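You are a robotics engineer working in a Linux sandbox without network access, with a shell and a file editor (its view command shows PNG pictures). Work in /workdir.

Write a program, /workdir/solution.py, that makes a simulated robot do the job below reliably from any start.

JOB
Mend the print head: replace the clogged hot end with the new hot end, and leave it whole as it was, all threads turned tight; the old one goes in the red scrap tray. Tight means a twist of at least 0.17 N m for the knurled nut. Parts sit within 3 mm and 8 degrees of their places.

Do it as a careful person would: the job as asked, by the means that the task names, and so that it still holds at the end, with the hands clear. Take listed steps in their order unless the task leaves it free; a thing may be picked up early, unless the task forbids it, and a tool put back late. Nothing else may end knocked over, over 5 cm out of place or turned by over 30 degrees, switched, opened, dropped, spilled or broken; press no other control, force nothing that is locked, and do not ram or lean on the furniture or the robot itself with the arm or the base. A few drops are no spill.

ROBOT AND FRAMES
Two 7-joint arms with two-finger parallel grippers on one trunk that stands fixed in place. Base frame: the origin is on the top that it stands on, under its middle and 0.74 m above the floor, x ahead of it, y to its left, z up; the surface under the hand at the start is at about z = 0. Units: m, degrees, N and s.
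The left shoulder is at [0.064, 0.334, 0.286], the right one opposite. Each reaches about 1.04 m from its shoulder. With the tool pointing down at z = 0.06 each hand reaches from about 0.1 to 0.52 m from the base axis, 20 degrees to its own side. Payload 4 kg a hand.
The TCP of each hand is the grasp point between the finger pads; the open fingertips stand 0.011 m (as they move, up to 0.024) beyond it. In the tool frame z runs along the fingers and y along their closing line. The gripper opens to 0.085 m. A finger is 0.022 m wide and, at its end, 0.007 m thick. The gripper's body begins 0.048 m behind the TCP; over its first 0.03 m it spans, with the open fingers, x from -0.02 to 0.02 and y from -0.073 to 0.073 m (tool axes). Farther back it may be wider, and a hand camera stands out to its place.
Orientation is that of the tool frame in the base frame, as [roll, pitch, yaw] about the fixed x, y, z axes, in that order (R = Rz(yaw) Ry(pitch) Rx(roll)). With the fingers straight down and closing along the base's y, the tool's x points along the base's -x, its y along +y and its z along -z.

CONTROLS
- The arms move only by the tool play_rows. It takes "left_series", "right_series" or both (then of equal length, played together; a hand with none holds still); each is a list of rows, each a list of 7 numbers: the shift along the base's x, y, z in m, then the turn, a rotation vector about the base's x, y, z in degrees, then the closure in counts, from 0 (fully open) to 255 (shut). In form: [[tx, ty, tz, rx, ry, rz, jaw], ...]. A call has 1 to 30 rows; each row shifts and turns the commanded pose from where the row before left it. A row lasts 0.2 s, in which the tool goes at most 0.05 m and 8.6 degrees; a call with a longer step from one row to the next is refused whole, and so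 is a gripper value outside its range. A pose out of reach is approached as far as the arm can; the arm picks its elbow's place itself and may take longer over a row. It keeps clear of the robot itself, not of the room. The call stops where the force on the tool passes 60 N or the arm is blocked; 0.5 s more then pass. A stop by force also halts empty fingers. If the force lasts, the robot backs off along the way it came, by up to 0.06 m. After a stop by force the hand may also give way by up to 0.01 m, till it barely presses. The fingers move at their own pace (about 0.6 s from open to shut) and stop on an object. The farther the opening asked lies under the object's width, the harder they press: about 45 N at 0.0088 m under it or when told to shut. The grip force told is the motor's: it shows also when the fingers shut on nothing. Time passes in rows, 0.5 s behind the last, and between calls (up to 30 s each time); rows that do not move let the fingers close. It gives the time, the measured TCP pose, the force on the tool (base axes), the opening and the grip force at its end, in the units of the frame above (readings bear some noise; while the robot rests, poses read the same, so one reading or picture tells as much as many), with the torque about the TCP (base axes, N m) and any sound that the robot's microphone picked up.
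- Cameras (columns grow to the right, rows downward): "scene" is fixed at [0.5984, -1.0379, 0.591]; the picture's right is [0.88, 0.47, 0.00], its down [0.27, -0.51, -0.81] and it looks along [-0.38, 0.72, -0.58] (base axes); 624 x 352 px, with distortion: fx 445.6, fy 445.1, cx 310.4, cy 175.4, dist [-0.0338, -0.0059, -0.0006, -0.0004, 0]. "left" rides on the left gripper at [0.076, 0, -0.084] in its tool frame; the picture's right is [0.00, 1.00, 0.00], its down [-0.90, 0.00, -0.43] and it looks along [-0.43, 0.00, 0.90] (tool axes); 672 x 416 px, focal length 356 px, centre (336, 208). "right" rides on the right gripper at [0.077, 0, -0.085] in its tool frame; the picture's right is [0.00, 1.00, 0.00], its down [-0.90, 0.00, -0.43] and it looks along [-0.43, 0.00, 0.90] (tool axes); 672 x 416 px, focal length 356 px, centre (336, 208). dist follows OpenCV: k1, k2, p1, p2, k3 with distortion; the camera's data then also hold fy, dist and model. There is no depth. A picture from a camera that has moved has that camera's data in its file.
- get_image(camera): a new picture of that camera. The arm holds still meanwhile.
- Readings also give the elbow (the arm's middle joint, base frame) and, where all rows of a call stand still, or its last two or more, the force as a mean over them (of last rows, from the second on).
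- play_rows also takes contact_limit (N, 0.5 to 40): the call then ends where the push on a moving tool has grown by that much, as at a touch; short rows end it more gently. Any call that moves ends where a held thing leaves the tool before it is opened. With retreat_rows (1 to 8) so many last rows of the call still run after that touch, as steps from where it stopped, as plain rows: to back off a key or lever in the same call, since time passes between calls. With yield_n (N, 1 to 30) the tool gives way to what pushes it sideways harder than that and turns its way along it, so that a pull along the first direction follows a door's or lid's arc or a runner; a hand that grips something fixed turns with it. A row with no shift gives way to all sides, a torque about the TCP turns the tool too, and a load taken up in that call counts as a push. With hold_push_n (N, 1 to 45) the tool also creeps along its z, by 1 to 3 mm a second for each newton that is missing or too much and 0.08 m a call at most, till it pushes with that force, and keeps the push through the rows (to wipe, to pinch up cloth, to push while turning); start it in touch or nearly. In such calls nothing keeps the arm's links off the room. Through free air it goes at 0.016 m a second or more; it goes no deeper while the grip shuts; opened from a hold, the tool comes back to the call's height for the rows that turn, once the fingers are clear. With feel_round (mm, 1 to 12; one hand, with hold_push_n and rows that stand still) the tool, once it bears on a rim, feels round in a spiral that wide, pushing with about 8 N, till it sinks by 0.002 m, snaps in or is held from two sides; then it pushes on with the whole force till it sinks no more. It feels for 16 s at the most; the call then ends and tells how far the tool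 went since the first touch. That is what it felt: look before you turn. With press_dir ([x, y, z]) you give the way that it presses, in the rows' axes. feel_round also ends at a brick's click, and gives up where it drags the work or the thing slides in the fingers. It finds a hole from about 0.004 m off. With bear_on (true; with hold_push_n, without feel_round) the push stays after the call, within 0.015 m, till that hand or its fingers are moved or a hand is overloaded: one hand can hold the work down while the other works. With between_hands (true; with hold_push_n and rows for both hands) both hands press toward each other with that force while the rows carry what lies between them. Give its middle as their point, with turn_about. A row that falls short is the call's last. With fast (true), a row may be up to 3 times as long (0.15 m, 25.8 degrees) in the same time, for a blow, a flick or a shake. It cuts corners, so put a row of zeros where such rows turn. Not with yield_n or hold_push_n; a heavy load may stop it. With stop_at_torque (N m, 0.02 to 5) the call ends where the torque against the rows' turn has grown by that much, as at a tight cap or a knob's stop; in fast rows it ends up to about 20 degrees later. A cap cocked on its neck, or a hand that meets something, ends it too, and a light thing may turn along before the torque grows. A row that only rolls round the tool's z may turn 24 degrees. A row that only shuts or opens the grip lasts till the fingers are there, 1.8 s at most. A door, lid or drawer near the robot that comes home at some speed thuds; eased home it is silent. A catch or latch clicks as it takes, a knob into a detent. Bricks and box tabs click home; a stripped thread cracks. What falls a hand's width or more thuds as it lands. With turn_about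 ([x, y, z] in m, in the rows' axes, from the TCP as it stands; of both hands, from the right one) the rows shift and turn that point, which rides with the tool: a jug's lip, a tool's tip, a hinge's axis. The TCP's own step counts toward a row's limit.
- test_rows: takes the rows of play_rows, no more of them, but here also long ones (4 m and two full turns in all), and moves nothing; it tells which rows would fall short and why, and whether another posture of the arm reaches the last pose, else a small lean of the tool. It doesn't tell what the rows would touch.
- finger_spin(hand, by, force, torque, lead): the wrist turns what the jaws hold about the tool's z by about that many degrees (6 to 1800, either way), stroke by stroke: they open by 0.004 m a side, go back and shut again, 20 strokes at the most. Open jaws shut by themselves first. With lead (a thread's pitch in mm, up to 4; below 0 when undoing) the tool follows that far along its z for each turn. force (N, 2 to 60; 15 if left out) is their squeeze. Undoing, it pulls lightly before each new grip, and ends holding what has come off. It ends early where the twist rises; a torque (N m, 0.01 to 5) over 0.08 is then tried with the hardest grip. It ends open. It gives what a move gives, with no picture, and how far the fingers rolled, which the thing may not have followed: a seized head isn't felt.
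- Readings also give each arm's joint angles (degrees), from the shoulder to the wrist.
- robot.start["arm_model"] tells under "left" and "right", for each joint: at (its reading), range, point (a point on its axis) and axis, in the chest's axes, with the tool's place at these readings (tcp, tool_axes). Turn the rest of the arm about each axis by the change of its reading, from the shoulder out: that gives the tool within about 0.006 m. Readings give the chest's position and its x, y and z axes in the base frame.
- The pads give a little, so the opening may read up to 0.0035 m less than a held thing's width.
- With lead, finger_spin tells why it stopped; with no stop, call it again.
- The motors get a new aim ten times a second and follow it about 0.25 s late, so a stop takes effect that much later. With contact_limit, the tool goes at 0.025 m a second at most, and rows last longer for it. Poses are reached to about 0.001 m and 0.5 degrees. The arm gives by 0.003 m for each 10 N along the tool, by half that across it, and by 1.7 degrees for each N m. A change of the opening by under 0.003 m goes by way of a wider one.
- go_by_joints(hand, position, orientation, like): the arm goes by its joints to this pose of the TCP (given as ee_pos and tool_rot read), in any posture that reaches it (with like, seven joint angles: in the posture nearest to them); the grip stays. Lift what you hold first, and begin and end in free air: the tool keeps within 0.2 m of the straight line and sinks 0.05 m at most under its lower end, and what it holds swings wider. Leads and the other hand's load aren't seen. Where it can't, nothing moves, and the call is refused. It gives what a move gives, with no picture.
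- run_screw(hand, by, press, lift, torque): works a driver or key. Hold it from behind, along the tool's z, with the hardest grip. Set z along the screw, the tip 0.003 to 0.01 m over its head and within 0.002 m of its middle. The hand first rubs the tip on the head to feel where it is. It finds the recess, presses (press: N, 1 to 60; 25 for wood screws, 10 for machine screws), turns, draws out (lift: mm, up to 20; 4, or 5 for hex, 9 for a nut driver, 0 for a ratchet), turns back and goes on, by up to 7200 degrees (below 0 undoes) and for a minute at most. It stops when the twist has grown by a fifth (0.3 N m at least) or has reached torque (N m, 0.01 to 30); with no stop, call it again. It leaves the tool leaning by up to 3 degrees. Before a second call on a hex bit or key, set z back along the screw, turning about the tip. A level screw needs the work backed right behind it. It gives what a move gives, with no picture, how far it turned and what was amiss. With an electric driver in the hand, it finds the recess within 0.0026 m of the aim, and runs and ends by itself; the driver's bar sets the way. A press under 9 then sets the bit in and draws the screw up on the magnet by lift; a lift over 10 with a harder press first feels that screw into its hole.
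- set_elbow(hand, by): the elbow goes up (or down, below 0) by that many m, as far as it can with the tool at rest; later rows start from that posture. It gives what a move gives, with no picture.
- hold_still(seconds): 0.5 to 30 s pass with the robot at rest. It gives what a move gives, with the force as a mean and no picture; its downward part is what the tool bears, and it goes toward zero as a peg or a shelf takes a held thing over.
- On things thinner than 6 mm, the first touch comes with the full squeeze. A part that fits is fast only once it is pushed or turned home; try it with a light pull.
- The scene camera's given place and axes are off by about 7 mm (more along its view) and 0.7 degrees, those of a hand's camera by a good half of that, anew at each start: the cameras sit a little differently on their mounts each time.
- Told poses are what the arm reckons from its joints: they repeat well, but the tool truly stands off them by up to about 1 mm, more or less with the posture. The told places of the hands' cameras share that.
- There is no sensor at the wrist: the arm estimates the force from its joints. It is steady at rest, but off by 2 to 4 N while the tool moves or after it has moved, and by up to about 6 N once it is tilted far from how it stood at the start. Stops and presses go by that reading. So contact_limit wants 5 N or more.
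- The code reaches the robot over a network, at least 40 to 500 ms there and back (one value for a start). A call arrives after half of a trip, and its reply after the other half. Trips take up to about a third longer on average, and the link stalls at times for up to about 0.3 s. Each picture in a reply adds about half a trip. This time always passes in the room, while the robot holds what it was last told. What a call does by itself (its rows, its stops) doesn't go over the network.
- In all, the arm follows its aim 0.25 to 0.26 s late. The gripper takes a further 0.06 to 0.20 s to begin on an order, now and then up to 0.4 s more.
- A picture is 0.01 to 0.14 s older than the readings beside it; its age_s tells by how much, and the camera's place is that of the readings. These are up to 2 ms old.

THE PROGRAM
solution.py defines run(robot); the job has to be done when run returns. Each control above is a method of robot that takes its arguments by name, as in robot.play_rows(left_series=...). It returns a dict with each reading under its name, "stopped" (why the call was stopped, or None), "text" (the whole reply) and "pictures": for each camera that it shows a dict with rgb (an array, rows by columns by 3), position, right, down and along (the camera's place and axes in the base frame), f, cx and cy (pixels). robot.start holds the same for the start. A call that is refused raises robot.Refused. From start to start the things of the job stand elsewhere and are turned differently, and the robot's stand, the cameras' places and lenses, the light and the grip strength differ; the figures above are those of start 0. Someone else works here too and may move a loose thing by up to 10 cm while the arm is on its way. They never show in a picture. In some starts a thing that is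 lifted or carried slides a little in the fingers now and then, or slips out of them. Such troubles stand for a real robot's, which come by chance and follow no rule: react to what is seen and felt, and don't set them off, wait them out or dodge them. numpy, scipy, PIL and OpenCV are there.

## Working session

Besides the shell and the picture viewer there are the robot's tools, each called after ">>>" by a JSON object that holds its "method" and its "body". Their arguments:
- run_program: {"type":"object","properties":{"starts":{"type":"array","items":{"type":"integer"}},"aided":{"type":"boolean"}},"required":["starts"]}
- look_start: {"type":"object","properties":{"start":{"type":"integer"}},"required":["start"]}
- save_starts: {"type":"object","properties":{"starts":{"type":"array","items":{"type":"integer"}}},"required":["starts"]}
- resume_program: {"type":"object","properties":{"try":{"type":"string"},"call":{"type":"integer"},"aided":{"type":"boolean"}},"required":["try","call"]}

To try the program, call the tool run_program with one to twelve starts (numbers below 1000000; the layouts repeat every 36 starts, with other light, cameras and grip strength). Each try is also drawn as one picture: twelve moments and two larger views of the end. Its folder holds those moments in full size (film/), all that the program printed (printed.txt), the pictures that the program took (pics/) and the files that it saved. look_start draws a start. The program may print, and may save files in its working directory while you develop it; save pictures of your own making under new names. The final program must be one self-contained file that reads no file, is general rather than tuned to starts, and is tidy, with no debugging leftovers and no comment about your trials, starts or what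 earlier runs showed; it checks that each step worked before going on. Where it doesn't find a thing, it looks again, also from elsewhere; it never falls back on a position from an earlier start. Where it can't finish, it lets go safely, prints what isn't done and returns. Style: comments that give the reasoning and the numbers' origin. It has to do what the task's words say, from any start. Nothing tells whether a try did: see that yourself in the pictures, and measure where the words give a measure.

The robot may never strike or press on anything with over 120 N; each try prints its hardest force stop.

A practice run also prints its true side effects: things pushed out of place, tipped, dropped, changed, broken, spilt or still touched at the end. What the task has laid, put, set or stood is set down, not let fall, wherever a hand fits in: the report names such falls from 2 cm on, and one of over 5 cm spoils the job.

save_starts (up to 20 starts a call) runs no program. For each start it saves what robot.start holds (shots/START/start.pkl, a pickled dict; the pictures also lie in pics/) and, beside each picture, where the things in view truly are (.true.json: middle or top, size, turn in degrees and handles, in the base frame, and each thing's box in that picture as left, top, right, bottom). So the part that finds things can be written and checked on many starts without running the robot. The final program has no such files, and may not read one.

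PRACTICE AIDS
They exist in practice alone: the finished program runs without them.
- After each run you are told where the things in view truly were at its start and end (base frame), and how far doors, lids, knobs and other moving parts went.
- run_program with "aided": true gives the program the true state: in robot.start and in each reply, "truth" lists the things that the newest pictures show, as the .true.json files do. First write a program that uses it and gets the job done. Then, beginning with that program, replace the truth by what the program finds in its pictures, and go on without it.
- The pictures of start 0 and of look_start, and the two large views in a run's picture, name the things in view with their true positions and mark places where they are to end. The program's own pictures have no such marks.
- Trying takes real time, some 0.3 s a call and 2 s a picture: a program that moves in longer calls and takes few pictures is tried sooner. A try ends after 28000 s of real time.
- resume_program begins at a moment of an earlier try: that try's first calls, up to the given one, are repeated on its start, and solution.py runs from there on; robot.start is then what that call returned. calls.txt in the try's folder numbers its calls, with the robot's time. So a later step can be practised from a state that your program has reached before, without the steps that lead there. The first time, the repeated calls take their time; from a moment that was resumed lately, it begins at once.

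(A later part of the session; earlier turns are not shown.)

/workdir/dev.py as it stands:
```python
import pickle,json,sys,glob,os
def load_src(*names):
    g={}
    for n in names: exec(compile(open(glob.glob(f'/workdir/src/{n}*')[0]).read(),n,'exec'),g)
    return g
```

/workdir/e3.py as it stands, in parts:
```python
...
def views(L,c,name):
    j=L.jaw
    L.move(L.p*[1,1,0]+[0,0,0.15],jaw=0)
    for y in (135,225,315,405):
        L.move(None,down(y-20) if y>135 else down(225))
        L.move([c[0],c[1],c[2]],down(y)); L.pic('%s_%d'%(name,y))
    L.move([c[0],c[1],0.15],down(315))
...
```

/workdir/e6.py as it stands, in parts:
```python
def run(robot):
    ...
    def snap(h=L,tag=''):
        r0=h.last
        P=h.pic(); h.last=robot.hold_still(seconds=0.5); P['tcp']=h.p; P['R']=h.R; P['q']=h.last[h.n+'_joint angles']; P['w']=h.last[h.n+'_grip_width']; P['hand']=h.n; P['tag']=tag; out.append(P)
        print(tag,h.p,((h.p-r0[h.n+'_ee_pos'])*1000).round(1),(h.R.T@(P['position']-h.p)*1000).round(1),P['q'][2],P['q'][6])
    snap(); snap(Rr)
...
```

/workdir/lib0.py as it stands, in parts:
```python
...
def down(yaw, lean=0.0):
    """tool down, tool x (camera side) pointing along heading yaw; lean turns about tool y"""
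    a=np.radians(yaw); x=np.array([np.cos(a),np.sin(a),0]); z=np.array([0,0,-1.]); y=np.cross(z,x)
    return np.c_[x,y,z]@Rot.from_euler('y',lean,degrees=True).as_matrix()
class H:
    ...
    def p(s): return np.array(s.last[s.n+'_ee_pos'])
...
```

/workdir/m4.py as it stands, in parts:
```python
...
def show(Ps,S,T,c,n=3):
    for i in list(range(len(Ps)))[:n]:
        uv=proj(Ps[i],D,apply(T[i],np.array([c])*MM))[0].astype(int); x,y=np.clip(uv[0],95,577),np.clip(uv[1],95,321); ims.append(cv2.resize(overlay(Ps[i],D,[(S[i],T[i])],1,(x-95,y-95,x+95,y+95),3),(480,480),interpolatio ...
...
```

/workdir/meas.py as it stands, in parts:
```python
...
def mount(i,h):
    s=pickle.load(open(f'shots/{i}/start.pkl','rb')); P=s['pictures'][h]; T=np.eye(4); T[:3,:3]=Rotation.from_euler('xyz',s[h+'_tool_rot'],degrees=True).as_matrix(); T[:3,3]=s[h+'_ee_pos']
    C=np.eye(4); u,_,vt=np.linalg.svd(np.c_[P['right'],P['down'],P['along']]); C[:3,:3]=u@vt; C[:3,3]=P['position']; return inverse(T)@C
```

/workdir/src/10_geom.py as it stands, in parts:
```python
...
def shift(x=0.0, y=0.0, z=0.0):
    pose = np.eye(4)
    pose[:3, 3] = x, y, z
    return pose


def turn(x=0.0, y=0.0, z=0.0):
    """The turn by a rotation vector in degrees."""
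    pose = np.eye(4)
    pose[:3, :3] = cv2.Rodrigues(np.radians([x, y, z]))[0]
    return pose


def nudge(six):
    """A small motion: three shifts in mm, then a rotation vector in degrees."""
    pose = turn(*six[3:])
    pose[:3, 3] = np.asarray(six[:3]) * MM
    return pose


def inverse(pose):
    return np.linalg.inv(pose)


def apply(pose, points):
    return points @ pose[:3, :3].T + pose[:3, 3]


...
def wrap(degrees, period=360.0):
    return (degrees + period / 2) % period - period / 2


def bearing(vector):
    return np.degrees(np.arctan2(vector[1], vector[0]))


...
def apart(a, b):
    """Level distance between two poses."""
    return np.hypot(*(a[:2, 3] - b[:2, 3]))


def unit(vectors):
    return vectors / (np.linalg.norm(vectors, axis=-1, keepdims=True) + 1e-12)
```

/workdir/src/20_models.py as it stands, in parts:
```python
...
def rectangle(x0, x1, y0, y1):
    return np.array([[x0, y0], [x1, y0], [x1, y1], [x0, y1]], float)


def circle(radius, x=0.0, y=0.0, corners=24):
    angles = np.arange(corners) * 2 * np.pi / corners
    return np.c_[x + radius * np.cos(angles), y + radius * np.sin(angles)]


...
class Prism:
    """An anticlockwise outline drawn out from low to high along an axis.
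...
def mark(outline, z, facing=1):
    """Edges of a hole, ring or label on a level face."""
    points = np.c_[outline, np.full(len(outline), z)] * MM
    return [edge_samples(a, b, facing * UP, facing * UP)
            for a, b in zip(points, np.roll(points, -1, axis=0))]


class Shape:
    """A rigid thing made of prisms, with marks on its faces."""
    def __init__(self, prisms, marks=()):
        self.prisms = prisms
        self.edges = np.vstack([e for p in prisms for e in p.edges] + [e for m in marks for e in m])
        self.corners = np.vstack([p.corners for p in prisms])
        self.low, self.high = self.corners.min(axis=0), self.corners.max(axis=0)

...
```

```bash
cd /workdir; cat > src/25_things.py <<'E'
ANY, PALE, DARK, YELLOW, TEAL, BLUE, RED, BROWN = range(1, 9)


def square(half):
    return rectangle(-half, half, -half, half)


def hot_end_shape(fin_colour, block_colour, nozzle):
    """Origin under the middle of the eight fins; the nozzle points along -y."""
    fins = [Prism(fin_colour, rectangle(-10.85, 10.85, y - 1.05, y + 1.05), 0, 16)
            for y in range(-14, 15, 4)]
    return Shape(fins + [
        Prism(fin_colour, circle(5, 0, 8, 12), -15, 15, 'y', sharp=False),
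        Prism(fin_colour, circle(5, 0, 8, 12), 15, 21.8, 'y'),
        Prism(fin_colour, circle(7, 0, 8), 21.8, 25.4, 'y'),
        Prism(BLUE, circle(3.3, 0, 8, 12), 25.4, 29.3, 'y'),
        Prism(block_colour, rectangle(-9.4, 9.4, -31.3, -19.9), 1, 15),
        nozzle])


STUDS = [(-20, -20), (20, 20)]
CORNER_HOLES = [circle(3, x, y, 12) for x in (-20, 20) for y in (-20, 20)]

NEW_HOT_END = hot_end_shape(RED, BLUE, Prism(ANY, circle(3.5, 0, 8, 6), -38, -31.3, 'y', sharp=False))
OLD_HOT_END = hot_end_shape(BROWN, DARK, Prism(DARK, circle(7.5, 0, 8, 8), -45, -31.3, 'y', sharp=False))
NUT = Shape([Prism(YELLOW, circle(12.1), 4.8, 13.3), Prism(YELLOW, circle(5.5), 0, 4.8),
             Prism(None, circle(5.5), 13.3, 14, sharp=False)],
            [mark(circle(2.95), 14), mark(circle(2.95), 0, -1)])
GUARD = Shape([Prism(YELLOW, square(25), 0, 9)],
              [mark(outline, 9) for outline in CORNER_HOLES + [circle(22.1, corners=60)]])
FAN = Shape([Prism(DARK, square(24.9), 0, 15), Prism(PALE, circle(10), 14.9, 15, sharp=False)],
            [mark(circle(10.1, corners=40), 15)]
            + [mark(outline, z, facing) for z, facing in ((15, 1), (0, -1))
               for outline in CORNER_HOLES + [circle(23.1, corners=60)]])
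# The clamp is a bridge: two cheeks and two cross pieces with a window between them.
CLAMP = Shape([Prism(None, np.array([[-25.9, 0], [-15.5, 0], [-15.5, 16.5], [15.5, 16.5], [15.5, 0],
                                     [25.9, 0], [25.9, 22], [-25.9, 22]]), -25.9, 25.9, 'y')]
              + [Prism(TEAL, rectangle(x, x + 10.4, -25.9, 25.9), 0, 22, sharp=False) for x in (-25.9, 15.5)]
              + [Prism(TEAL, rectangle(-15.5, 15.5, y, y + 14.9), 16.5, 22, sharp=False) for y in (-25.9, 11)],
              [mark(rectangle(-15.4, 15.4, -11, 11), 22), mark(rectangle(-15.4, 15.4, -11, 11), 16.5, -1)]
              + [mark(circle(3.2, *stud, 12), z, facing) for stud in STUDS for z, facing in ((22, 1), (0, -1))])
TRAY = Shape([Prism(RED, rectangle(-49, 49, -64, 64), 0, 22)])

# Heights of the parts' undersides in the assembled head, and of the studs' tips.
HOT_END_Z, CLAMP_Z, FAN_Z, GUARD_Z, NUT_Z, STUD_TIP_Z = 36, 36, 58, 73, 82, 92

# The head's frame lies on the table under its middle, x along the rail. Only what
# looks the same after half a turn is modelled; the old hot end tells the way round.
CARRIAGE_PRISMS = ([Prism(DARK, rectangle(x, x + 88, -9.8, 9.8), 3, 23) for x in (-130, 42)]
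                   + [Prism(ANY, rectangle(-42, 42, -50, 50), 26, 30, sharp=False),
                      Prism(TEAL, square(26), 30, CLAMP_Z)])
BOLTS = [mark(circle(3.6, x, y, 12), 33.7) for x in (-33.8, 33.8) for y in (-22, 22)]
CARRIAGE = Shape(CARRIAGE_PRISMS, BOLTS)
HEAD = Shape(CARRIAGE_PRISMS
             + [Prism(TEAL, square(26), CLAMP_Z, FAN_Z, sharp=False),
                Prism(DARK, square(25), FAN_Z, GUARD_Z, sharp=False),
                Prism(YELLOW, square(25), GUARD_Z, NUT_Z)]
             + [Prism(YELLOW, circle(12.1, *stud), NUT_Z + 4.8, NUT_Z + 13.3) for stud in STUDS],
             BOLTS + [mark(outline, NUT_Z) for outline in CORNER_HOLES + [circle(22.1, corners=60)]]
             + [mark(circle(2.95, *stud, 12), NUT_Z + 14) for stud in STUDS])
STUD_SHAPE = Shape([Prism(ANY, circle(2.5, *stud, 8), CLAMP_Z, STUD_TIP_Z) for stud in STUDS])

# The leaflet is an A3 sheet that leans back; its frame is the middle of its foot.
SHEET = Shape([Prism(ANY, rectangle(-210, 210, 0, 297), -4, 0)])
SHEET_LEAN = turn(x=62)


def tip_reach(opening):
    """How far the fingertips stand beyond the TCP: they swing on links of 57 mm."""
    return np.sqrt(0.05715 ** 2 - (opening / 2 - 0.0052) ** 2) - 0.0325


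def finger_prisms(outline, inner, outer, sharp=True):
    return [Prism(ANY, outline, inner, outer, 'y', sharp), Prism(ANY, outline, -outer, -inner, 'y', sharp)]


def finger_shape(opening):
    """The two pads in the tool's frame, exactly, and roughly the links behind them."""
    tip, gap = tip_reach(opening) / MM, opening / 2 / MM
    pad = np.array([[-10.9, -37.4], [10.9, -37.4], [10.9, -4.2], [9.7, -1.2],
                    [6.7, 0], [-6.7, 0], [-9.7, -1.2], [-10.9, -4.2]]) + [0, tip]
    return Shape(finger_prisms(pad, gap, gap + 6.7)
                 + finger_prisms(rectangle(-8, 8, tip - 40, tip - 9), gap + 7, gap + 14, False)
                 + finger_prisms(rectangle(-14, 14, tip - 70, tip - 43), gap + 1, gap + 26, False)
                 + finger_prisms(rectangle(-14, 14, tip - 70, tip - 46), gap + 26, gap + 60, False))


E
cat > src/30_vision.py <<'E'
# ---------------------------------------------------------------------------
# Seeing: colours find a thing roughly, edges place it to a fraction of a pixel
# ---------------------------------------------------------------------------

def sample(image, uv):
    """Bilinear values at a two-dimensional array of pixel places."""
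    return cv2.remap(image, uv.astype(np.float32), None, cv2.INTER_LINEAR, borderMode=cv2.BORDER_REPLICATE)


def grown(mask, pixels):
    return cv2.dilate(mask.astype(np.uint8), np.ones((2 * pixels + 1,) * 2, np.uint8)) > 0


def told_camera(picture):
    pose = shift(*picture['position'])
    pose[:3, :3] = Rotation.from_matrix(np.c_[picture['right'], picture['down'], picture['along']]).as_matrix()
    return pose


class View:
    """One picture with its camera, balanced so that the table is white."""

    def __init__(self, picture, arm=None):
        self.focal = np.array([picture['f'], picture.get('fy', picture['f'])])
        self.centre = np.array([picture['cx'], picture['cy']]) - 0.5
        rgb = np.ascontiguousarray(picture['rgb'])
        if picture.get('dist') is not None:
            lens = np.array([[self.focal[0], 0, self.centre[0]], [0, self.focal[1], self.centre[1]], [0, 0, 1]])
            straight = cv2.initUndistortRectifyMap(lens, np.asarray(picture['dist'], float), None, lens,
                                                   rgb.shape[1::-1], cv2.CV_32FC2)[0]
            rgb = sample(rgb, straight)
        self.size = np.array(rgb.shape[1::-1])
        # Table, walls and floor are all pale and fill the brighter half of every picture.
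        pixels = rgb[::4, ::4].reshape(-1, 3)
        white = np.median(pixels[pixels.min(axis=1) >= np.percentile(pixels.min(axis=1), 50)], axis=0)
        self.image = cv2.GaussianBlur((rgb / np.maximum(white, 1)).astype(np.float32), (0, 0), 0.7)
        self.colours = self._colours()
        # A hand's camera is placed by the tool's reading and the mount as last measured.
        self.arm, self.told = arm, told_camera(picture)
        self.fingers = np.zeros(self.colours.shape, bool)
        if arm:
            self.tool, self.opening = arm.pose, arm.opening
            self.mask_fingers()

    def mask_fingers(self):
        self.fingers = grown(self.cover(finger_shape(self.opening), self.tool), 4)

    def _colours(self):
        hue, saturation, value = cv2.split(cv2.cvtColor(self.image, cv2.COLOR_RGB2HSV))
        colours = np.where(value < 0.55, DARK, PALE).astype(np.uint8)
        vivid = (saturation > 0.36) & (saturation * value > 0.07)
        for colour, low, high in ((RED, -25, 7), (BROWN, 7, 26), (YELLOW, 26, 80),
                                  (TEAL, 160, 205), (BLUE, 205, 250)):
            colours[vivid & ((hue - low) % 360 < high - low)] = colour
        return colours

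    @property
    def camera(self):
        return self.tool @ self.arm.mount if self.arm else self.told

    def project(self, points, camera=None):
        local = apply(inverse(self.camera if camera is None else camera), points)
        return local[..., :2] / np.maximum(local[..., 2:], 0.01) * self.focal + self.centre

    def on_level(self, uv, z):
        """Where the sight line through a pixel meets a level plane."""
        camera = self.camera
        ray = camera[:3, :3] @ np.r_[(uv - self.centre) / self.focal, 1]
        return camera[:3, 3] + ray * (z - camera[2, 3]) / min(ray[2], -0.05)

    def shows(self, uv, hidden):
        """Which pixel places are in the picture and not hidden."""
        inside = np.all((uv > 3) & (uv < self.size - 4), axis=-1)
        index = np.where(inside[..., None], uv + 0.5, 0).astype(int)
        return inside & ~hidden[index[..., 1], index[..., 0]]

    def paint(self, shape, pose):
        """The colours that a shape would show, far prisms first; 0 beside it."""
        canvas = np.zeros(self.colours.shape, np.uint8)
        camera = inverse(pose) @ self.camera
        uv = np.clip(self.project(shape.corners, camera) * 8, -1e5, 1e5).astype(np.int32)
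        outlines = np.split(uv, shape.splits)
        for i in shape.far_to_near(camera[:3, 3]):
            if shape.prisms[i].colour:
                cv2.fillConvexPoly(canvas, cv2.convexHull(outlines[i]), shape.prisms[i].colour, shift=3)
        return canvas

    def cover(self, shape, pose):
        return self.paint(shape, pose) > 0

    def overlap(self, shape, pose, hidden):
        """From 0 to 1, how well the colours on and round a shape agree with it."""
        canvas = self.paint(shape, pose)
        left, top, width, height = cv2.boundingRect(canvas)
        rim = max(2, min(width, height) // 7)
        window = np.s_[max(top - rim, 0):top + height + rim, max(left - rim, 0):left + width + rim]
        canvas = canvas[window]
        counted = grown(canvas, rim) & ~hidden[window] & (canvas != ANY)
        table = np.bincount(canvas[counted] * 9 + self.colours[window][counted], minlength=81).reshape(9, 9)
        # A pale table round a thing says nothing against the thing's own pale patches.
        table[0, PALE] = 0
        painted, agreed = table.sum(axis=1)[PALE:], np.diag(table)[PALE:]
        if painted.sum() < max(12, 0.4 * np.count_nonzero(canvas > ANY)):
            return 0.0
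        union = painted + table.sum(axis=0)[PALE:] - agreed
        return float(np.average(agreed / np.maximum(union, 1), weights=np.sqrt(painted)))

    def patches(self, colours, hidden, z):
        """Middle (on the level z) and area (m^2) of each patch of these colours."""
        mask = (np.isin(self.colours, colours) & ~hidden).astype(np.uint8)
        mask = cv2.morphologyEx(mask, cv2.MORPH_OPEN, np.ones((2, 2), np.uint8))
        gap = int(np.clip(0.005 * self.focal[0] / self.camera[2, 3], 1, 11)) | 1
        mask = cv2.morphologyEx(mask, cv2.MORPH_CLOSE, np.ones((gap, gap), np.uint8))
        _, _, stats, middles = cv2.connectedComponentsWithStats(mask)
        for pixels, uv in zip(stats[1:, cv2.CC_STAT_AREA], middles[1:]):
            if pixels >= 12:
                point = self.on_level(uv, z)
                yield point, pixels * (apply(inverse(self.camera), point)[2] / self.focal[0]) ** 2

    def edge_pixels(self, shape, pose, camera, hidden):
        """A shape's visible edge points, their pixel places and their normals there."""
        camera = inverse(pose) @ camera
        points, along = shape.visible_edges(camera[:3, 3])
        uv = self.project(points, camera)
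        tangents = unit(self.project(points + along * 1e-4, camera) - uv)
        shown = self.shows(uv, hidden)
        return points[shown], uv[shown], tangents[shown, ::-1] * [-1, 1]

    def nearest_edges(self, uv, normals, reach):
        """Offset along each normal to the nearest clear edge; NaN where there is none."""
        if not len(uv):
            return np.zeros(0)
        steps = np.arange(-reach - 1, reach + 1.01, 0.5)
        line = uv[:, None] + steps[:, None] * normals[:, None]
        beside = (normals[:, ::-1] * [-1.5, 1.5])[:, None]
        profile = sum(sample(self.image, line + k * beside) for k in (-1, 0, 1)) / 3
        slope = np.linalg.norm(profile[:, 2:] - profile[:, :-2], axis=2)
        before, peak, after, steps = slope[:, :-2], slope[:, 1:-1], slope[:, 2:], steps[2:-2]
        merit = np.where((peak >= before) & (peak > after) & (peak > 0.03),
                         np.sqrt(peak) * np.exp(-0.5 * (steps / (0.6 * reach)) ** 2), 0)
        best = np.arange(len(uv)), merit.argmax(axis=1)
        bend = np.minimum(before[best] - 2 * peak[best] + after[best], -1e-9)
        return np.where(merit[best] > 0, steps[best[1]] + 0.25 * (before[best] - after[best]) / bend, np.nan)

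    def support(self, shape, pose, hidden):
        """The share of a shape's visible edges that the picture has within a pixel."""
        _, uv, normals = self.edge_pixels(shape, pose, self.camera, hidden)
        offsets = np.nan_to_num(self.nearest_edges(uv, normals, 2), nan=9)
        return float(np.exp(-(offsets / 1.0) ** 2).sum() / max(len(uv), 20))


def fit_edges(arrange, spread, reaches=(5, 3.5, 2.5, 2, 2)):
    """The numbers for which modelled edges lie best on the pictures' edges.

    arrange(numbers) lists (view, shape, pose, camera, hidden); spread is how far from
    zero each number is expected. Gauss-Newton steps, with stray edges weighed down.
    """
    spread = np.asarray(spread, float)
    numbers = np.zeros(len(spread))
    for reach in reaches:
        varied = [arrange(numbers + step) for step in np.eye(len(spread)) * 0.01]
        slopes, offsets = [], []
        for i, (view, shape, pose, camera, hidden) in enumerate(arrange(numbers)):
            points, uv, normals = view.edge_pixels(shape, pose, camera, hidden)
            offset = view.nearest_edges(uv, normals, reach)
            found = ~np.isnan(offset)
            moved = [view.project(apply(v[i][2], points), v[i][3]) - uv for v in varied]
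            slopes.append(np.einsum('kni,ni->nk', moved, normals)[found] / 0.01)
            offsets.append(offset[found])
        slopes, offsets = np.vstack(slopes), np.concatenate(offsets)
        change = np.zeros(len(spread))
        for _ in range(4):
            # Neighbouring points share their errors, so each counts as a quarter.
            weights = 0.25 / (1 + ((offsets - slopes @ change) / (0.3 * reach)) ** 2)
            change = np.linalg.solve(slopes.T * weights @ slopes + np.diag(spread ** -2),
                                     slopes.T @ (weights * offsets) - numbers / spread ** 2)
        numbers = numbers + change
    return numbers


def moved_about(pivot, six, pose):
    """A pose after a small motion that is given in the axes of, and about, a pivot."""
    return pivot @ nudge(six) @ inverse(pivot) @ pose


def fit_pose(sights, shape, pose, spread, pivot=None):
    """A pose refined on the edges in (view, hidden) pairs."""
    pivot = shift(*pose[:3, 3]) if pivot is None else pivot
    six = fit_edges(lambda six: [(view, shape, moved_about(pivot, six, pose), view.camera, hidden)
                                 for view, hidden in sights], spread)
    return moved_about(pivot, six, pose)


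def climb(merit, pose, steps, pivot=None, halvings=3):
    """Pattern search from a pose for a better merit; steps of 0 are left out."""
    pivot = shift(*pose[:3, 3]) if pivot is None else pivot
    moves = [sign * step for step in np.diag(np.asarray(steps, float)) if step.any() for sign in (1, -1)]
    six, best = np.zeros(6), merit(pose)
    for scale in 0.5 ** np.arange(halvings + 1):
        for _ in range(8):
            before = best
            for move in moves:
                value = merit(moved_about(pivot, six + scale * move, pose))
                if value > best:
                    six, best = six + scale * move, value
            if best == before:
                break
    return best, moved_about(pivot, six, pose)


def lying(shape, attitude, middle, floor=0.0):
    """The pose of a shape that lies on a floor in this attitude, its middle over a point."""
    corners = apply(attitude, shape.corners)
    centre = apply(attitude, (shape.low + shape.high) / 2)
    return shift(middle[0] - centre[0], middle[1] - centre[1], floor - corners[:, 2].min()) @ attitude


def find_by_colour(view, hidden, shape, colours, attitudes, floor=0.0, wanted=lambda point: True):
    """(overlap, pose) for each patch of about the shape's size, the best first."""
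    size = np.sort(shape.high - shape.low)
    found = []
    for point, area in view.patches(colours, hidden, floor + size[0] / 2):
        if 0.25 * size[0] * size[1] < area < 3 * size[1] * size[2] and wanted(point):
            found += best_attitudes(view, hidden, shape, [lying(shape, a, point, floor) for a in attitudes])
    return sorted(found, key=lambda entry: -entry[0])


def best_attitudes(view, hidden, shape, poses, count=4):
    """(overlap, pose) of the most likely poses, each shifted and turned to its best."""
    def merit(pose):
        return view.overlap(shape, pose, hidden)
    return [climb(merit, pose, [4, 4, 0, 0, 0, 6]) for pose in sorted(poses, key=merit)[-count:]]


def rough_mount(views):
    """A hand camera's mount, to about a millimetre, from where the pads show.

    The mounts differ by some 4 mm across the view and over a centimetre along it, so
    all such shifts are tried for the one that lays the pads' edges on strong slopes.
    """
    first = views[0]
    mount = inverse(first.tool) @ first.told
    nothing = np.zeros_like(first.fingers)
    points, _, normals = first.edge_pixels(finger_shape(first.opening), np.eye(4), mount, nothing)
    across, along = np.arange(-11, 11.1, 0.75), np.arange(-24, 24.1, 1.5)
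    shifts = np.array(list(itertools.product(across, across, along))) * MM
    slopes = [np.dstack(np.gradient(cv2.GaussianBlur(view.image.mean(axis=2), (0, 0), 1.2))[::-1])
              for view in views]
    merits = []
    for some in np.array_split(shifts, 10):
        uv = first.project(apply(inverse(mount), points) - some[:, None], np.eye(4))
        merits.append(sum(np.sqrt(np.abs((sample(slope, uv) * normals).sum(axis=2))).mean(axis=1)
                          for slope in slopes))
    return mount @ shift(*shifts[np.concatenate(merits).argmax()])


def calibrate(arm, views, head=None):
    """Measures the camera's mount on the pads and, if given, on the head, whose pose it returns."""
    told = (inverse(views[0].tool) @ views[0].told)[:3, :3]
    mount = arm.mount

    def arrange(numbers):
        sights = []
        for view in views:
            camera = view.tool @ mount @ nudge(numbers[:6])
            sights.append((view, pads[view], view.tool, camera, np.zeros_like(view.fingers)))
            if head is not None:
                sights.append((view, HEAD, head @ nudge(numbers[6:]), camera, view.fingers))
        return sights

    pads = {view: finger_shape(view.opening) for view in views}
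    numbers = fit_edges(arrange, [3, 3, 3, 0.3, 0.3, 0.3, 5, 5, 1, 0.01, 0.01, 3])
    arm.mount = mount @ nudge(numbers[:6])
    for view in views:
        view.mask_fingers()
    return None if head is None else head @ nudge(numbers[6:])


def find_heads(view):
    """(overlap, pose) for what may be the head, the best first: its top is yellow."""
    found = []
    for point, area in view.patches([YELLOW], view.fingers, NUT_Z * MM):
        if 0.0006 < area < 0.008:
            poses = [shift(*point[:2]) @ turn(z=yaw) for yaw in range(0, 180, 10)]
            found += best_attitudes(view, view.fingers, HEAD, poses, 1)
    return sorted(found, key=lambda entry: -entry[0])


E
python - <<'E'
s=open('/workdir/src/20_models.py').read()
a=s.index("        self.low, self.high =")
s=s[:a]+'''        self.splits = np.cumsum([len(p.corners) for p in prisms])[:-1]
        self.lows = np.array([p.corners.min(axis=0) for p in prisms])
        self.highs = np.array([p.corners.max(axis=0) for p in prisms])
        self.low, self.high = self.lows.min(axis=0), self.highs.max(axis=0)

    def far_to_near(self, eye):
        """The prisms' order for painting: upward if they are a stack, else by distance."""
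        middles = (self.lows + self.highs) / 2
        if np.ptp(middles[:, 2]) > 5 * MM:
            return np.argsort(-np.abs(middles[:, 2] - eye[2]))
        return np.argsort(-np.linalg.norm(middles - eye, axis=1))

    def hides(self, eye, points):
        return np.any([p.hides(eye, points) for p in self.prisms], axis=0)

    def visible_edges(self, eye):
        """Points and directions of the edges seen from the eye, all in its own frame."""
        sight = eye - self.edges[:, :3]
        front_a = (sight * self.edges[:, 6:9]).sum(axis=1) > 0
        front_b = (sight * self.edges[:, 9:12]).sum(axis=1) > 0
        edges = self.edges[np.where(self.edges[:, 12] > 0, front_a != front_b, front_a | front_b)]
        edges = edges[~self.hides(eye, edges[:, :3])]
        return edges[:, :3], edges[:, 3:6]


'''
open('/workdir/src/20_models.py','w').write(s)
s=open('/workdir/src/30_vision.py').read()
s=s.replace("    told = (inverse(views[0].tool) @ views[0].told)[:3, :3]\n","")
open('/workdir/src/30_vision.py','w').write(s)
E
cat >> dev.py <<'E'
import numpy as np,cv2
from types import SimpleNamespace
from scipy.spatial.transform import Rotation
PAL=np.array([[0,0,0],[255,0,255],[220,220,220],[40,40,40],[0,220,255],[160,160,0],[255,80,0],[0,0,255],[20,80,150]],np.uint8)
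def truth(i):
    th={}
    for c in ['scene','left','right']:
        for t in json.load(open(f'/workdir/shots/{i%36}/pics/000_{c}.true.json'))['things']: th[t['name']]=t
    return th
def tpose(t,z=0):
    T=np.eye(4); T[:3,:3]=Rotation.from_euler('z',t['yaw'],degrees=True).as_matrix(); T[:2,3]=t['centre'][:2]; T[2,3]=z; return T
def reading(s,h):
    T=np.eye(4); T[:3,:3]=Rotation.from_euler('xyz',s[h+'_tool_rot'],degrees=True).as_matrix(); T[:3,3]=s[h+'_ee_pos']; return T
def bgr(v): return (np.clip(v.image[...,::-1]*.8,0,1)**.8*255).astype(np.uint8).copy()
def draw(v,items,S=1,crop=None):
    im=bgr(v); U=[v.edge_pixels(sh,T,v.camera,np.zeros_like(v.fingers))[1] for sh,T in items]; U=np.vstack(U); o=np.zeros(2)
    if crop and len(U):
        c=(U.min(0)+U.max(0))/2; r=int(np.clip(np.ptp(U,axis=0).max()*.7,25,v.size[1]//2-1)); o=np.clip(c-r,0,v.size-2*r).astype(int); im=im[o[1]:o[1]+2*r,o[0]:o[0]+2*r]; S=crop/(2*r)
        im=cv2.resize(im,(crop,crop),interpolation=cv2.INTER_CUBIC)
    elif crop: return cv2.resize(im,(crop,crop))
    elif S!=1: im=cv2.resize(im,None,fx=S,fy=S)
    for u in (U-o+.5)*S-.5: cv2.circle(im,(int(round(u[0])),int(round(u[1]))),0,(0,255,0),-1)
    return im
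def sheet(ims,name,c=4):
    h=max(i.shape[0] for i in ims); w=max(i.shape[1] for i in ims); M=np.zeros((h*-(-len(ims)//c),w*c,3),np.uint8)
    for k,i in enumerate(ims): M[k//c*h:k//c*h+i.shape[0],k%c*w:k%c*w+i.shape[1]]=i
    cv2.imwrite(f'/workdir/v/{name}.png',M)
E
cat > t1.py <<'E'
from dev import *; import time
globals().update(load_src('10','20','25','30'))
ims=[]; acc=[]; models=set()
for i in range(36):
    s=pickle.load(open(f'shots/{i}/start.pkl','rb')); th=truth(i); t0=time.time()
    P=s['pictures']['scene']; models.add((P.get('model'),P['rgb'].shape)); v=View(P); f=find_heads(v); T=tpose(th['head fan'])
    o=f'{i} '+' '.join('%.2f/%.0f/%.0f'%(a,apart(p,T)*1000,wrap(bearing(p[:,0])-th['head fan']['yaw'],180)) for a,p in f[:2])
    for h in('left','right'):
        arm=SimpleNamespace(pose=reading(s,h),opening=s[h+'_grip_width']); arm.mount=inverse(arm.pose)@told_camera(s['pictures'][h])
        w=View(s['pictures'][h],arm); arm.mount=m0=rough_mount([w]); calibrate(arm,[w])
        o+=f" | {(arm.mount[:3,3]*1000).round().astype(int)} {w.support(finger_shape(w.opening),w.tool,w.fingers&False):.2f}"
    print(o)
    if i in(2,12,33): ims+=[PAL[v.colours],np.where(w.fingers[...,None],bgr(w)//2+np.uint8([0,60,0]),PAL[w.colours])]
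    X,Y=np.meshgrid(np.arange(-240,240,2.),np.arange(330,-30,-2.)); L=tpose(th['print head leaflet'])@shift(y=-.0965)@SHEET_LEAN
    L=shift(*(f[0][1][:2,3]-T[:2,3]))@L
    acc.append(sample(v.image,v.project(apply(L,np.dstack([X,Y,0*X])*MM))))
print(models,time.time()-t0)
ims.append(cv2.resize((np.clip(np.median(acc,0)*.7,0,1)*255).astype(np.uint8)[...,::-1],None,fx=2,fy=2))
sheet([cv2.resize(i,None,fx=.7,fy=.7,interpolation=cv2.INTER_AREA) for i in ims],'m1',4)
E
python t1.py
```

```text
0 0.69/7/1 0.33/493/-15 | [ 78   2 -95] 0.76 | [ 78  -2 -85] 0.84
1 0.63/41/2 0.36/549/-21 | [ 79  -2 -92] 0.71 | [ 74  -4 -91] 0.89
2 0.64/7/1 | [ 79   2 -82] 0.78 | [ 72   0 -83] 0.87
3 0.67/4/1 0.17/532/-25 | [ 80   2 -92] 0.69 | [ 81  -2 -90] 0.82
4 0.65/10/-1 0.13/543/-32 | [ 77  -2 -87] 0.74 | [ 70   2 -82] 0.89
5 0.56/8/-2 0.37/556/10 | [ 74   1 -83] 0.80 | [ 77  -3 -84] 0.81
6 0.58/35/-1 0.21/391/-55 | [ 77   0 -91] 0.72 | [ 79   2 -81] 0.85
7 0.62/12/0 0.17/500/-51 | [ 74   2 -83] 0.75 | [ 76   2 -90] 0.84
8 0.58/15/0 0.34/660/-70 | [ 75   1 -86] 0.81 | [ 76   2 -88] 0.84
9 0.59/9/-1 0.22/530/-79 | [ 73   0 -82] 0.77 | [ 73   2 -79] 0.90
10 0.63/6/-1 0.27/561/-59 | [ 73  -1 -82] 0.74 | [ 72   0 -79] 0.78
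11 0.66/17/2 0.34/561/69 | [ 76   3 -79] 0.74 | [ 76  -3 -85] 0.91
12 0.63/7/0 0.21/763/-18 | [ 74  -5 -83] 0.71 | [ 77   3 -88] 0.82
13 0.59/14/-1 0.39/537/5 | [ 70   5 -71] 0.80 | [ 73   0 -77] 0.95
14 0.71/23/0 0.24/559/-16 | [ 75   0 -80] 0.79 | [ 74   2 -75] 0.80
15 0.66/19/3 0.23/487/-24 | [ 75   2 -86] 0.73 | [ 76   0 -83] 0.68
16 0.66/7/0 0.30/502/-18 | [ 77  -3 -82] 0.67 | [ 80  -2 -86] 0.87
17 0.67/17/0 | [ 76  -1 -86] 0.79 | [ 77   1 -87] 0.93
18 0.67/7/-1 0.21/541/73 | [ 75   1 -90] 0.83 | [ 80   4 -88] 0.84
19 0.66/27/5 0.34/530/-25 | [ 74   3 -88] 0.78 | [ 74   1 -82] 0.83
20 0.69/14/2 0.35/509/-18 | [ 78   2 -89] 0.81 | [ 77  -1 -87] 0.90
21 0.66/21/0 0.33/525/-15 | [ 78   1 -87] 0.72 | [ 74   2 -84] 0.85
22 0.69/9/2 0.29/477/-28 | [ 78  -3 -85] 0.70 | [ 79  -6 -82] 0.88
23 0.67/18/-0 0.30/587/-84 | [ 81  -4 -86] 0.75 | [ 78  -3 -87] 0.92
24 0.60/19/2 0.22/680/-66 | [ 79  -5 -87] 0.72 | [ 76   0 -85] 0.92
25 0.65/13/2 0.17/519/-45 | [ 77  -1 -81] 0.71 | [ 80   0 -87] 0.92
26 0.67/16/-1 0.19/522/-82 | [ 80  -3 -79] 0.73 | [ 74   0 -81] 0.88
27 0.73/16/2 0.26/522/-35 | [ 81   0 -89] 0.68 | [ 72  -3 -82] 0.85
28 0.59/12/0 0.26/738/65 | [ 76   0 -89] 0.80 | [ 74  -3 -78] 0.90
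29 0.60/14/1 0.30/543/-85 | [ 82   1 -81] 0.62 | [ 77  -4 -85] 0.84
30 0.51/15/-1 0.30/521/-14 | [ 72   0 -84] 0.82 | [ 80  -3 -94] 0.82
31 0.59/29/-1 0.26/436/58 | [ 72   1 -81] 0.78 | [ 75   2 -84] 0.87
32 0.65/27/-1 0.23/515/-36 | [ 74   0 -88] 0.80 | [ 79   0 -90] 0.81
33 0.63/17/-1 0.33/449/-25 | [ 75   2 -77] 0.72 | [ 78   1 -88] 0.86
34 0.63/24/-2 0.11/470/-55 | [ 74   1 -85] 0.67 | [ 79  -2 -95] 0.77
35 0.65/26/2 0.27/440/-31 | [ 73   2 -82] 0.73 | [ 79  -3 -88] 0.80
{('radial', (352, 624, 3))} 0.8886380195617676
```

View /workdir/v/m1.png

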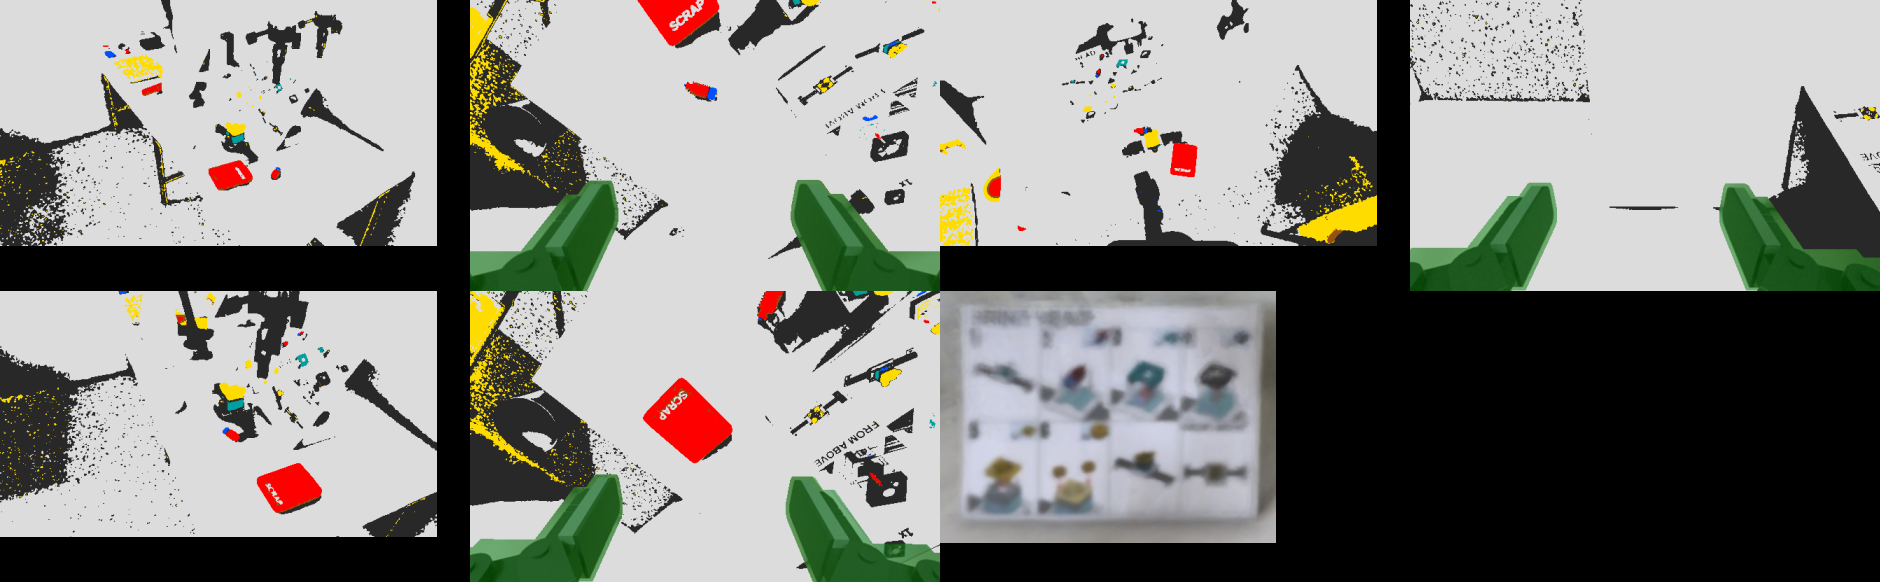

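```bash
cd /workdir; ls; wc -l src/*.py dev.py lib0.py t1.py; cat src/10_geom.py src/20_models.py
```

```text
cal0.pkl
cal1.pkl
dev.py
e1.py
e2.py
e3.py
e4.py
e5.py
e6.py
lib0.py
m1.py
m2.py
m3.py
m4.py
meas.py
mont.py
pics
runs
shots
solution.py
src
start0
t1.py
tab.py
v
   88 src/10_geom.py
   95 src/20_models.py
   87 src/25_things.py
  287 src/30_vision.py
   32 dev.py
   51 lib0.py
   19 t1.py
  659 total
import itertools
from types import SimpleNamespace

import cv2
import numpy as np
from scipy import ndimage
from scipy.spatial import ConvexHull
from scipy.spatial.transform import Rotation

MM = 0.001
UP = np.array([0.0, 0.0, 1.0])


class Trouble(Exception):
    """A step did not work; the caller may try it again."""


class Slipped(Trouble):
    """The held part has left the fingers."""


# ---------------------------------------------------------------------------
# Poses: 4x4 matrices, metres and degrees
# ---------------------------------------------------------------------------

def shift(x=0.0, y=0.0, z=0.0):
    pose = np.eye(4)
    pose[:3, 3] = x, y, z
    return pose


def turn(x=0.0, y=0.0, z=0.0):
    """The turn by a rotation vector in degrees."""
    pose = np.eye(4)
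    pose[:3, :3] = cv2.Rodrigues(np.radians([x, y, z]))[0]
    return pose


def nudge(six):
    """A small motion: three shifts in mm, then a rotation vector in degrees."""
    pose = turn(*six[3:])
    pose[:3, 3] = np.asarray(six[:3]) * MM
    return pose


def inverse(pose):
    return np.linalg.inv(pose)


def apply(pose, points):
    return points @ pose[:3, :3].T + pose[:3, 3]


def raised(pose, by):
    return shift(z=by) @ pose


def at_height(pose, z):
    return raised(pose, z - pose[2, 3])


def turn_between(a, b):
    """Rotation vector (base axes, degrees) that takes pose a's axes to b's."""
    return Rotation.from_matrix(b[:3, :3] @ a[:3, :3].T).as_rotvec(degrees=True)


def wrap(degrees, period=360.0):
    return (degrees + period / 2) % period - period / 2


def bearing(vector):
    return np.degrees(np.arctan2(vector[1], vector[0]))


def tilt(pose):
    """Angle of a pose's z axis from straight up."""
    return np.degrees(np.arccos(np.clip(pose[2, 2], -1, 1)))


def apart(a, b):
    """Level distance between two poses."""
    return np.hypot(*(a[:2, 3] - b[:2, 3]))


def unit(vectors):
    return vectors / (np.linalg.norm(vectors, axis=-1, keepdims=True) + 1e-12)


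# ---------------------------------------------------------------------------
# Shapes. Sizes are in mm, measured in the hand cameras' pictures.
# ---------------------------------------------------------------------------

def rectangle(x0, x1, y0, y1):
    return np.array([[x0, y0], [x1, y0], [x1, y1], [x0, y1]], float)


def circle(radius, x=0.0, y=0.0, corners=24):
    angles = np.arange(corners) * 2 * np.pi / corners
    return np.c_[x + radius * np.cos(angles), y + radius * np.sin(angles)]


def edge_samples(a, b, face_a, face_b, smooth=False):
    """Rows of (point, direction, the two faces' normals, smooth), 1.5 mm apart."""
    count = int(np.clip(np.linalg.norm(b - a) / (1.5 * MM), 1, 36))
    points = a + np.outer((np.arange(count) + 0.5) / count, b - a)
    return np.c_[points, np.tile([*unit(b - a), *face_a, *face_b, smooth], (count, 1))]


class Prism:
    """An anticlockwise outline drawn out from low to high along an axis.

    The outline is in (x, y) for the axis z and in (x, z) for the axis y. A prism
    that is not sharp hides what is behind it but offers no edges to fit.
    """

    def __init__(self, colour, outline, low, high, axis='z', sharp=True):
        order = [0, 1, 2] if axis == 'z' else [0, 2, 1]
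        count = len(outline)
        ends = [np.c_[outline, np.full(count, h)][:, order] * MM for h in (low, high)]
        step = np.roll(outline, -1, axis=0) - outline
        walls = unit(np.c_[step[:, 1], -step[:, 0], np.zeros(count)][:, order])
        cap = UP[order]
        self.colour = colour
        self.corners = np.vstack(ends)
        self.planes = np.unique(ConvexHull(self.corners).equations.round(7), axis=0)
        self.edges = []
        for i in range(count if sharp else 0):
            j = (i + 1) % count
            self.edges += [
                edge_samples(ends[0][i], ends[0][j], walls[i], -cap),
                edge_samples(ends[1][i], ends[1][j], walls[i], cap),
                edge_samples(ends[0][j], ends[1][j], walls[i], walls[j], walls[i] @ walls[j] > 0.8)]

    def hides(self, eye, points):
        """Whether the sight lines to the points pass through it, 0.2 mm deep or more."""
        normals = self.planes[:, :3]
        height = points @ normals.T + self.planes[:, 3] + 0.2 * MM
        climb = (eye - points) @ normals.T
        cut = -height / np.where(np.abs(climb) < 1e-12, 1e-12, climb)
        enters = np.where(climb < 0, cut, 0).max(axis=1)
        leaves = np.where(climb >= 0, cut, 1).min(axis=1)
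        return enters < leaves


def mark(outline, z, facing=1):
    """Edges of a hole, ring or label on a level face."""
    points = np.c_[outline, np.full(len(outline), z)] * MM
    return [edge_samples(a, b, facing * UP, facing * UP)
            for a, b in zip(points, np.roll(points, -1, axis=0))]


class Shape:
    """A rigid thing made of prisms, with marks on its faces."""

    def __init__(self, prisms, marks=()):
        self.prisms = prisms
        self.edges = np.vstack([e for p in prisms for e in p.edges] + [e for m in marks for e in m])
        self.corners = np.vstack([p.corners for p in prisms])
        self.splits = np.cumsum([len(p.corners) for p in prisms])[:-1]
        self.lows = np.array([p.corners.min(axis=0) for p in prisms])
        self.highs = np.array([p.corners.max(axis=0) for p in prisms])
        self.low, self.high = self.lows.min(axis=0), self.highs.max(axis=0)

    def far_to_near(self, eye):
        """The prisms' order for painting: upward if they are a stack, else by distance."""
        middles = (self.lows + self.highs) / 2
        if np.ptp(middles[:, 2]) > 5 * MM:
            return np.argsort(-np.abs(middles[:, 2] - eye[2]))
        return np.argsort(-np.linalg.norm(middles - eye, axis=1))

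    def hides(self, eye, points):
        return np.any([p.hides(eye, points) for p in self.prisms], axis=0)

    def visible_edges(self, eye):
        """Points and directions of the edges seen from the eye, all in its own frame."""
        sight = eye - self.edges[:, :3]
        front_a = (sight * self.edges[:, 6:9]).sum(axis=1) > 0
        front_b = (sight * self.edges[:, 9:12]).sum(axis=1) > 0
        edges = self.edges[np.where(self.edges[:, 12] > 0, front_a != front_b, front_a | front_b)]
        edges = edges[~self.hides(eye, edges[:, :3])]
        return edges[:, :3], edges[:, 3:6]
```

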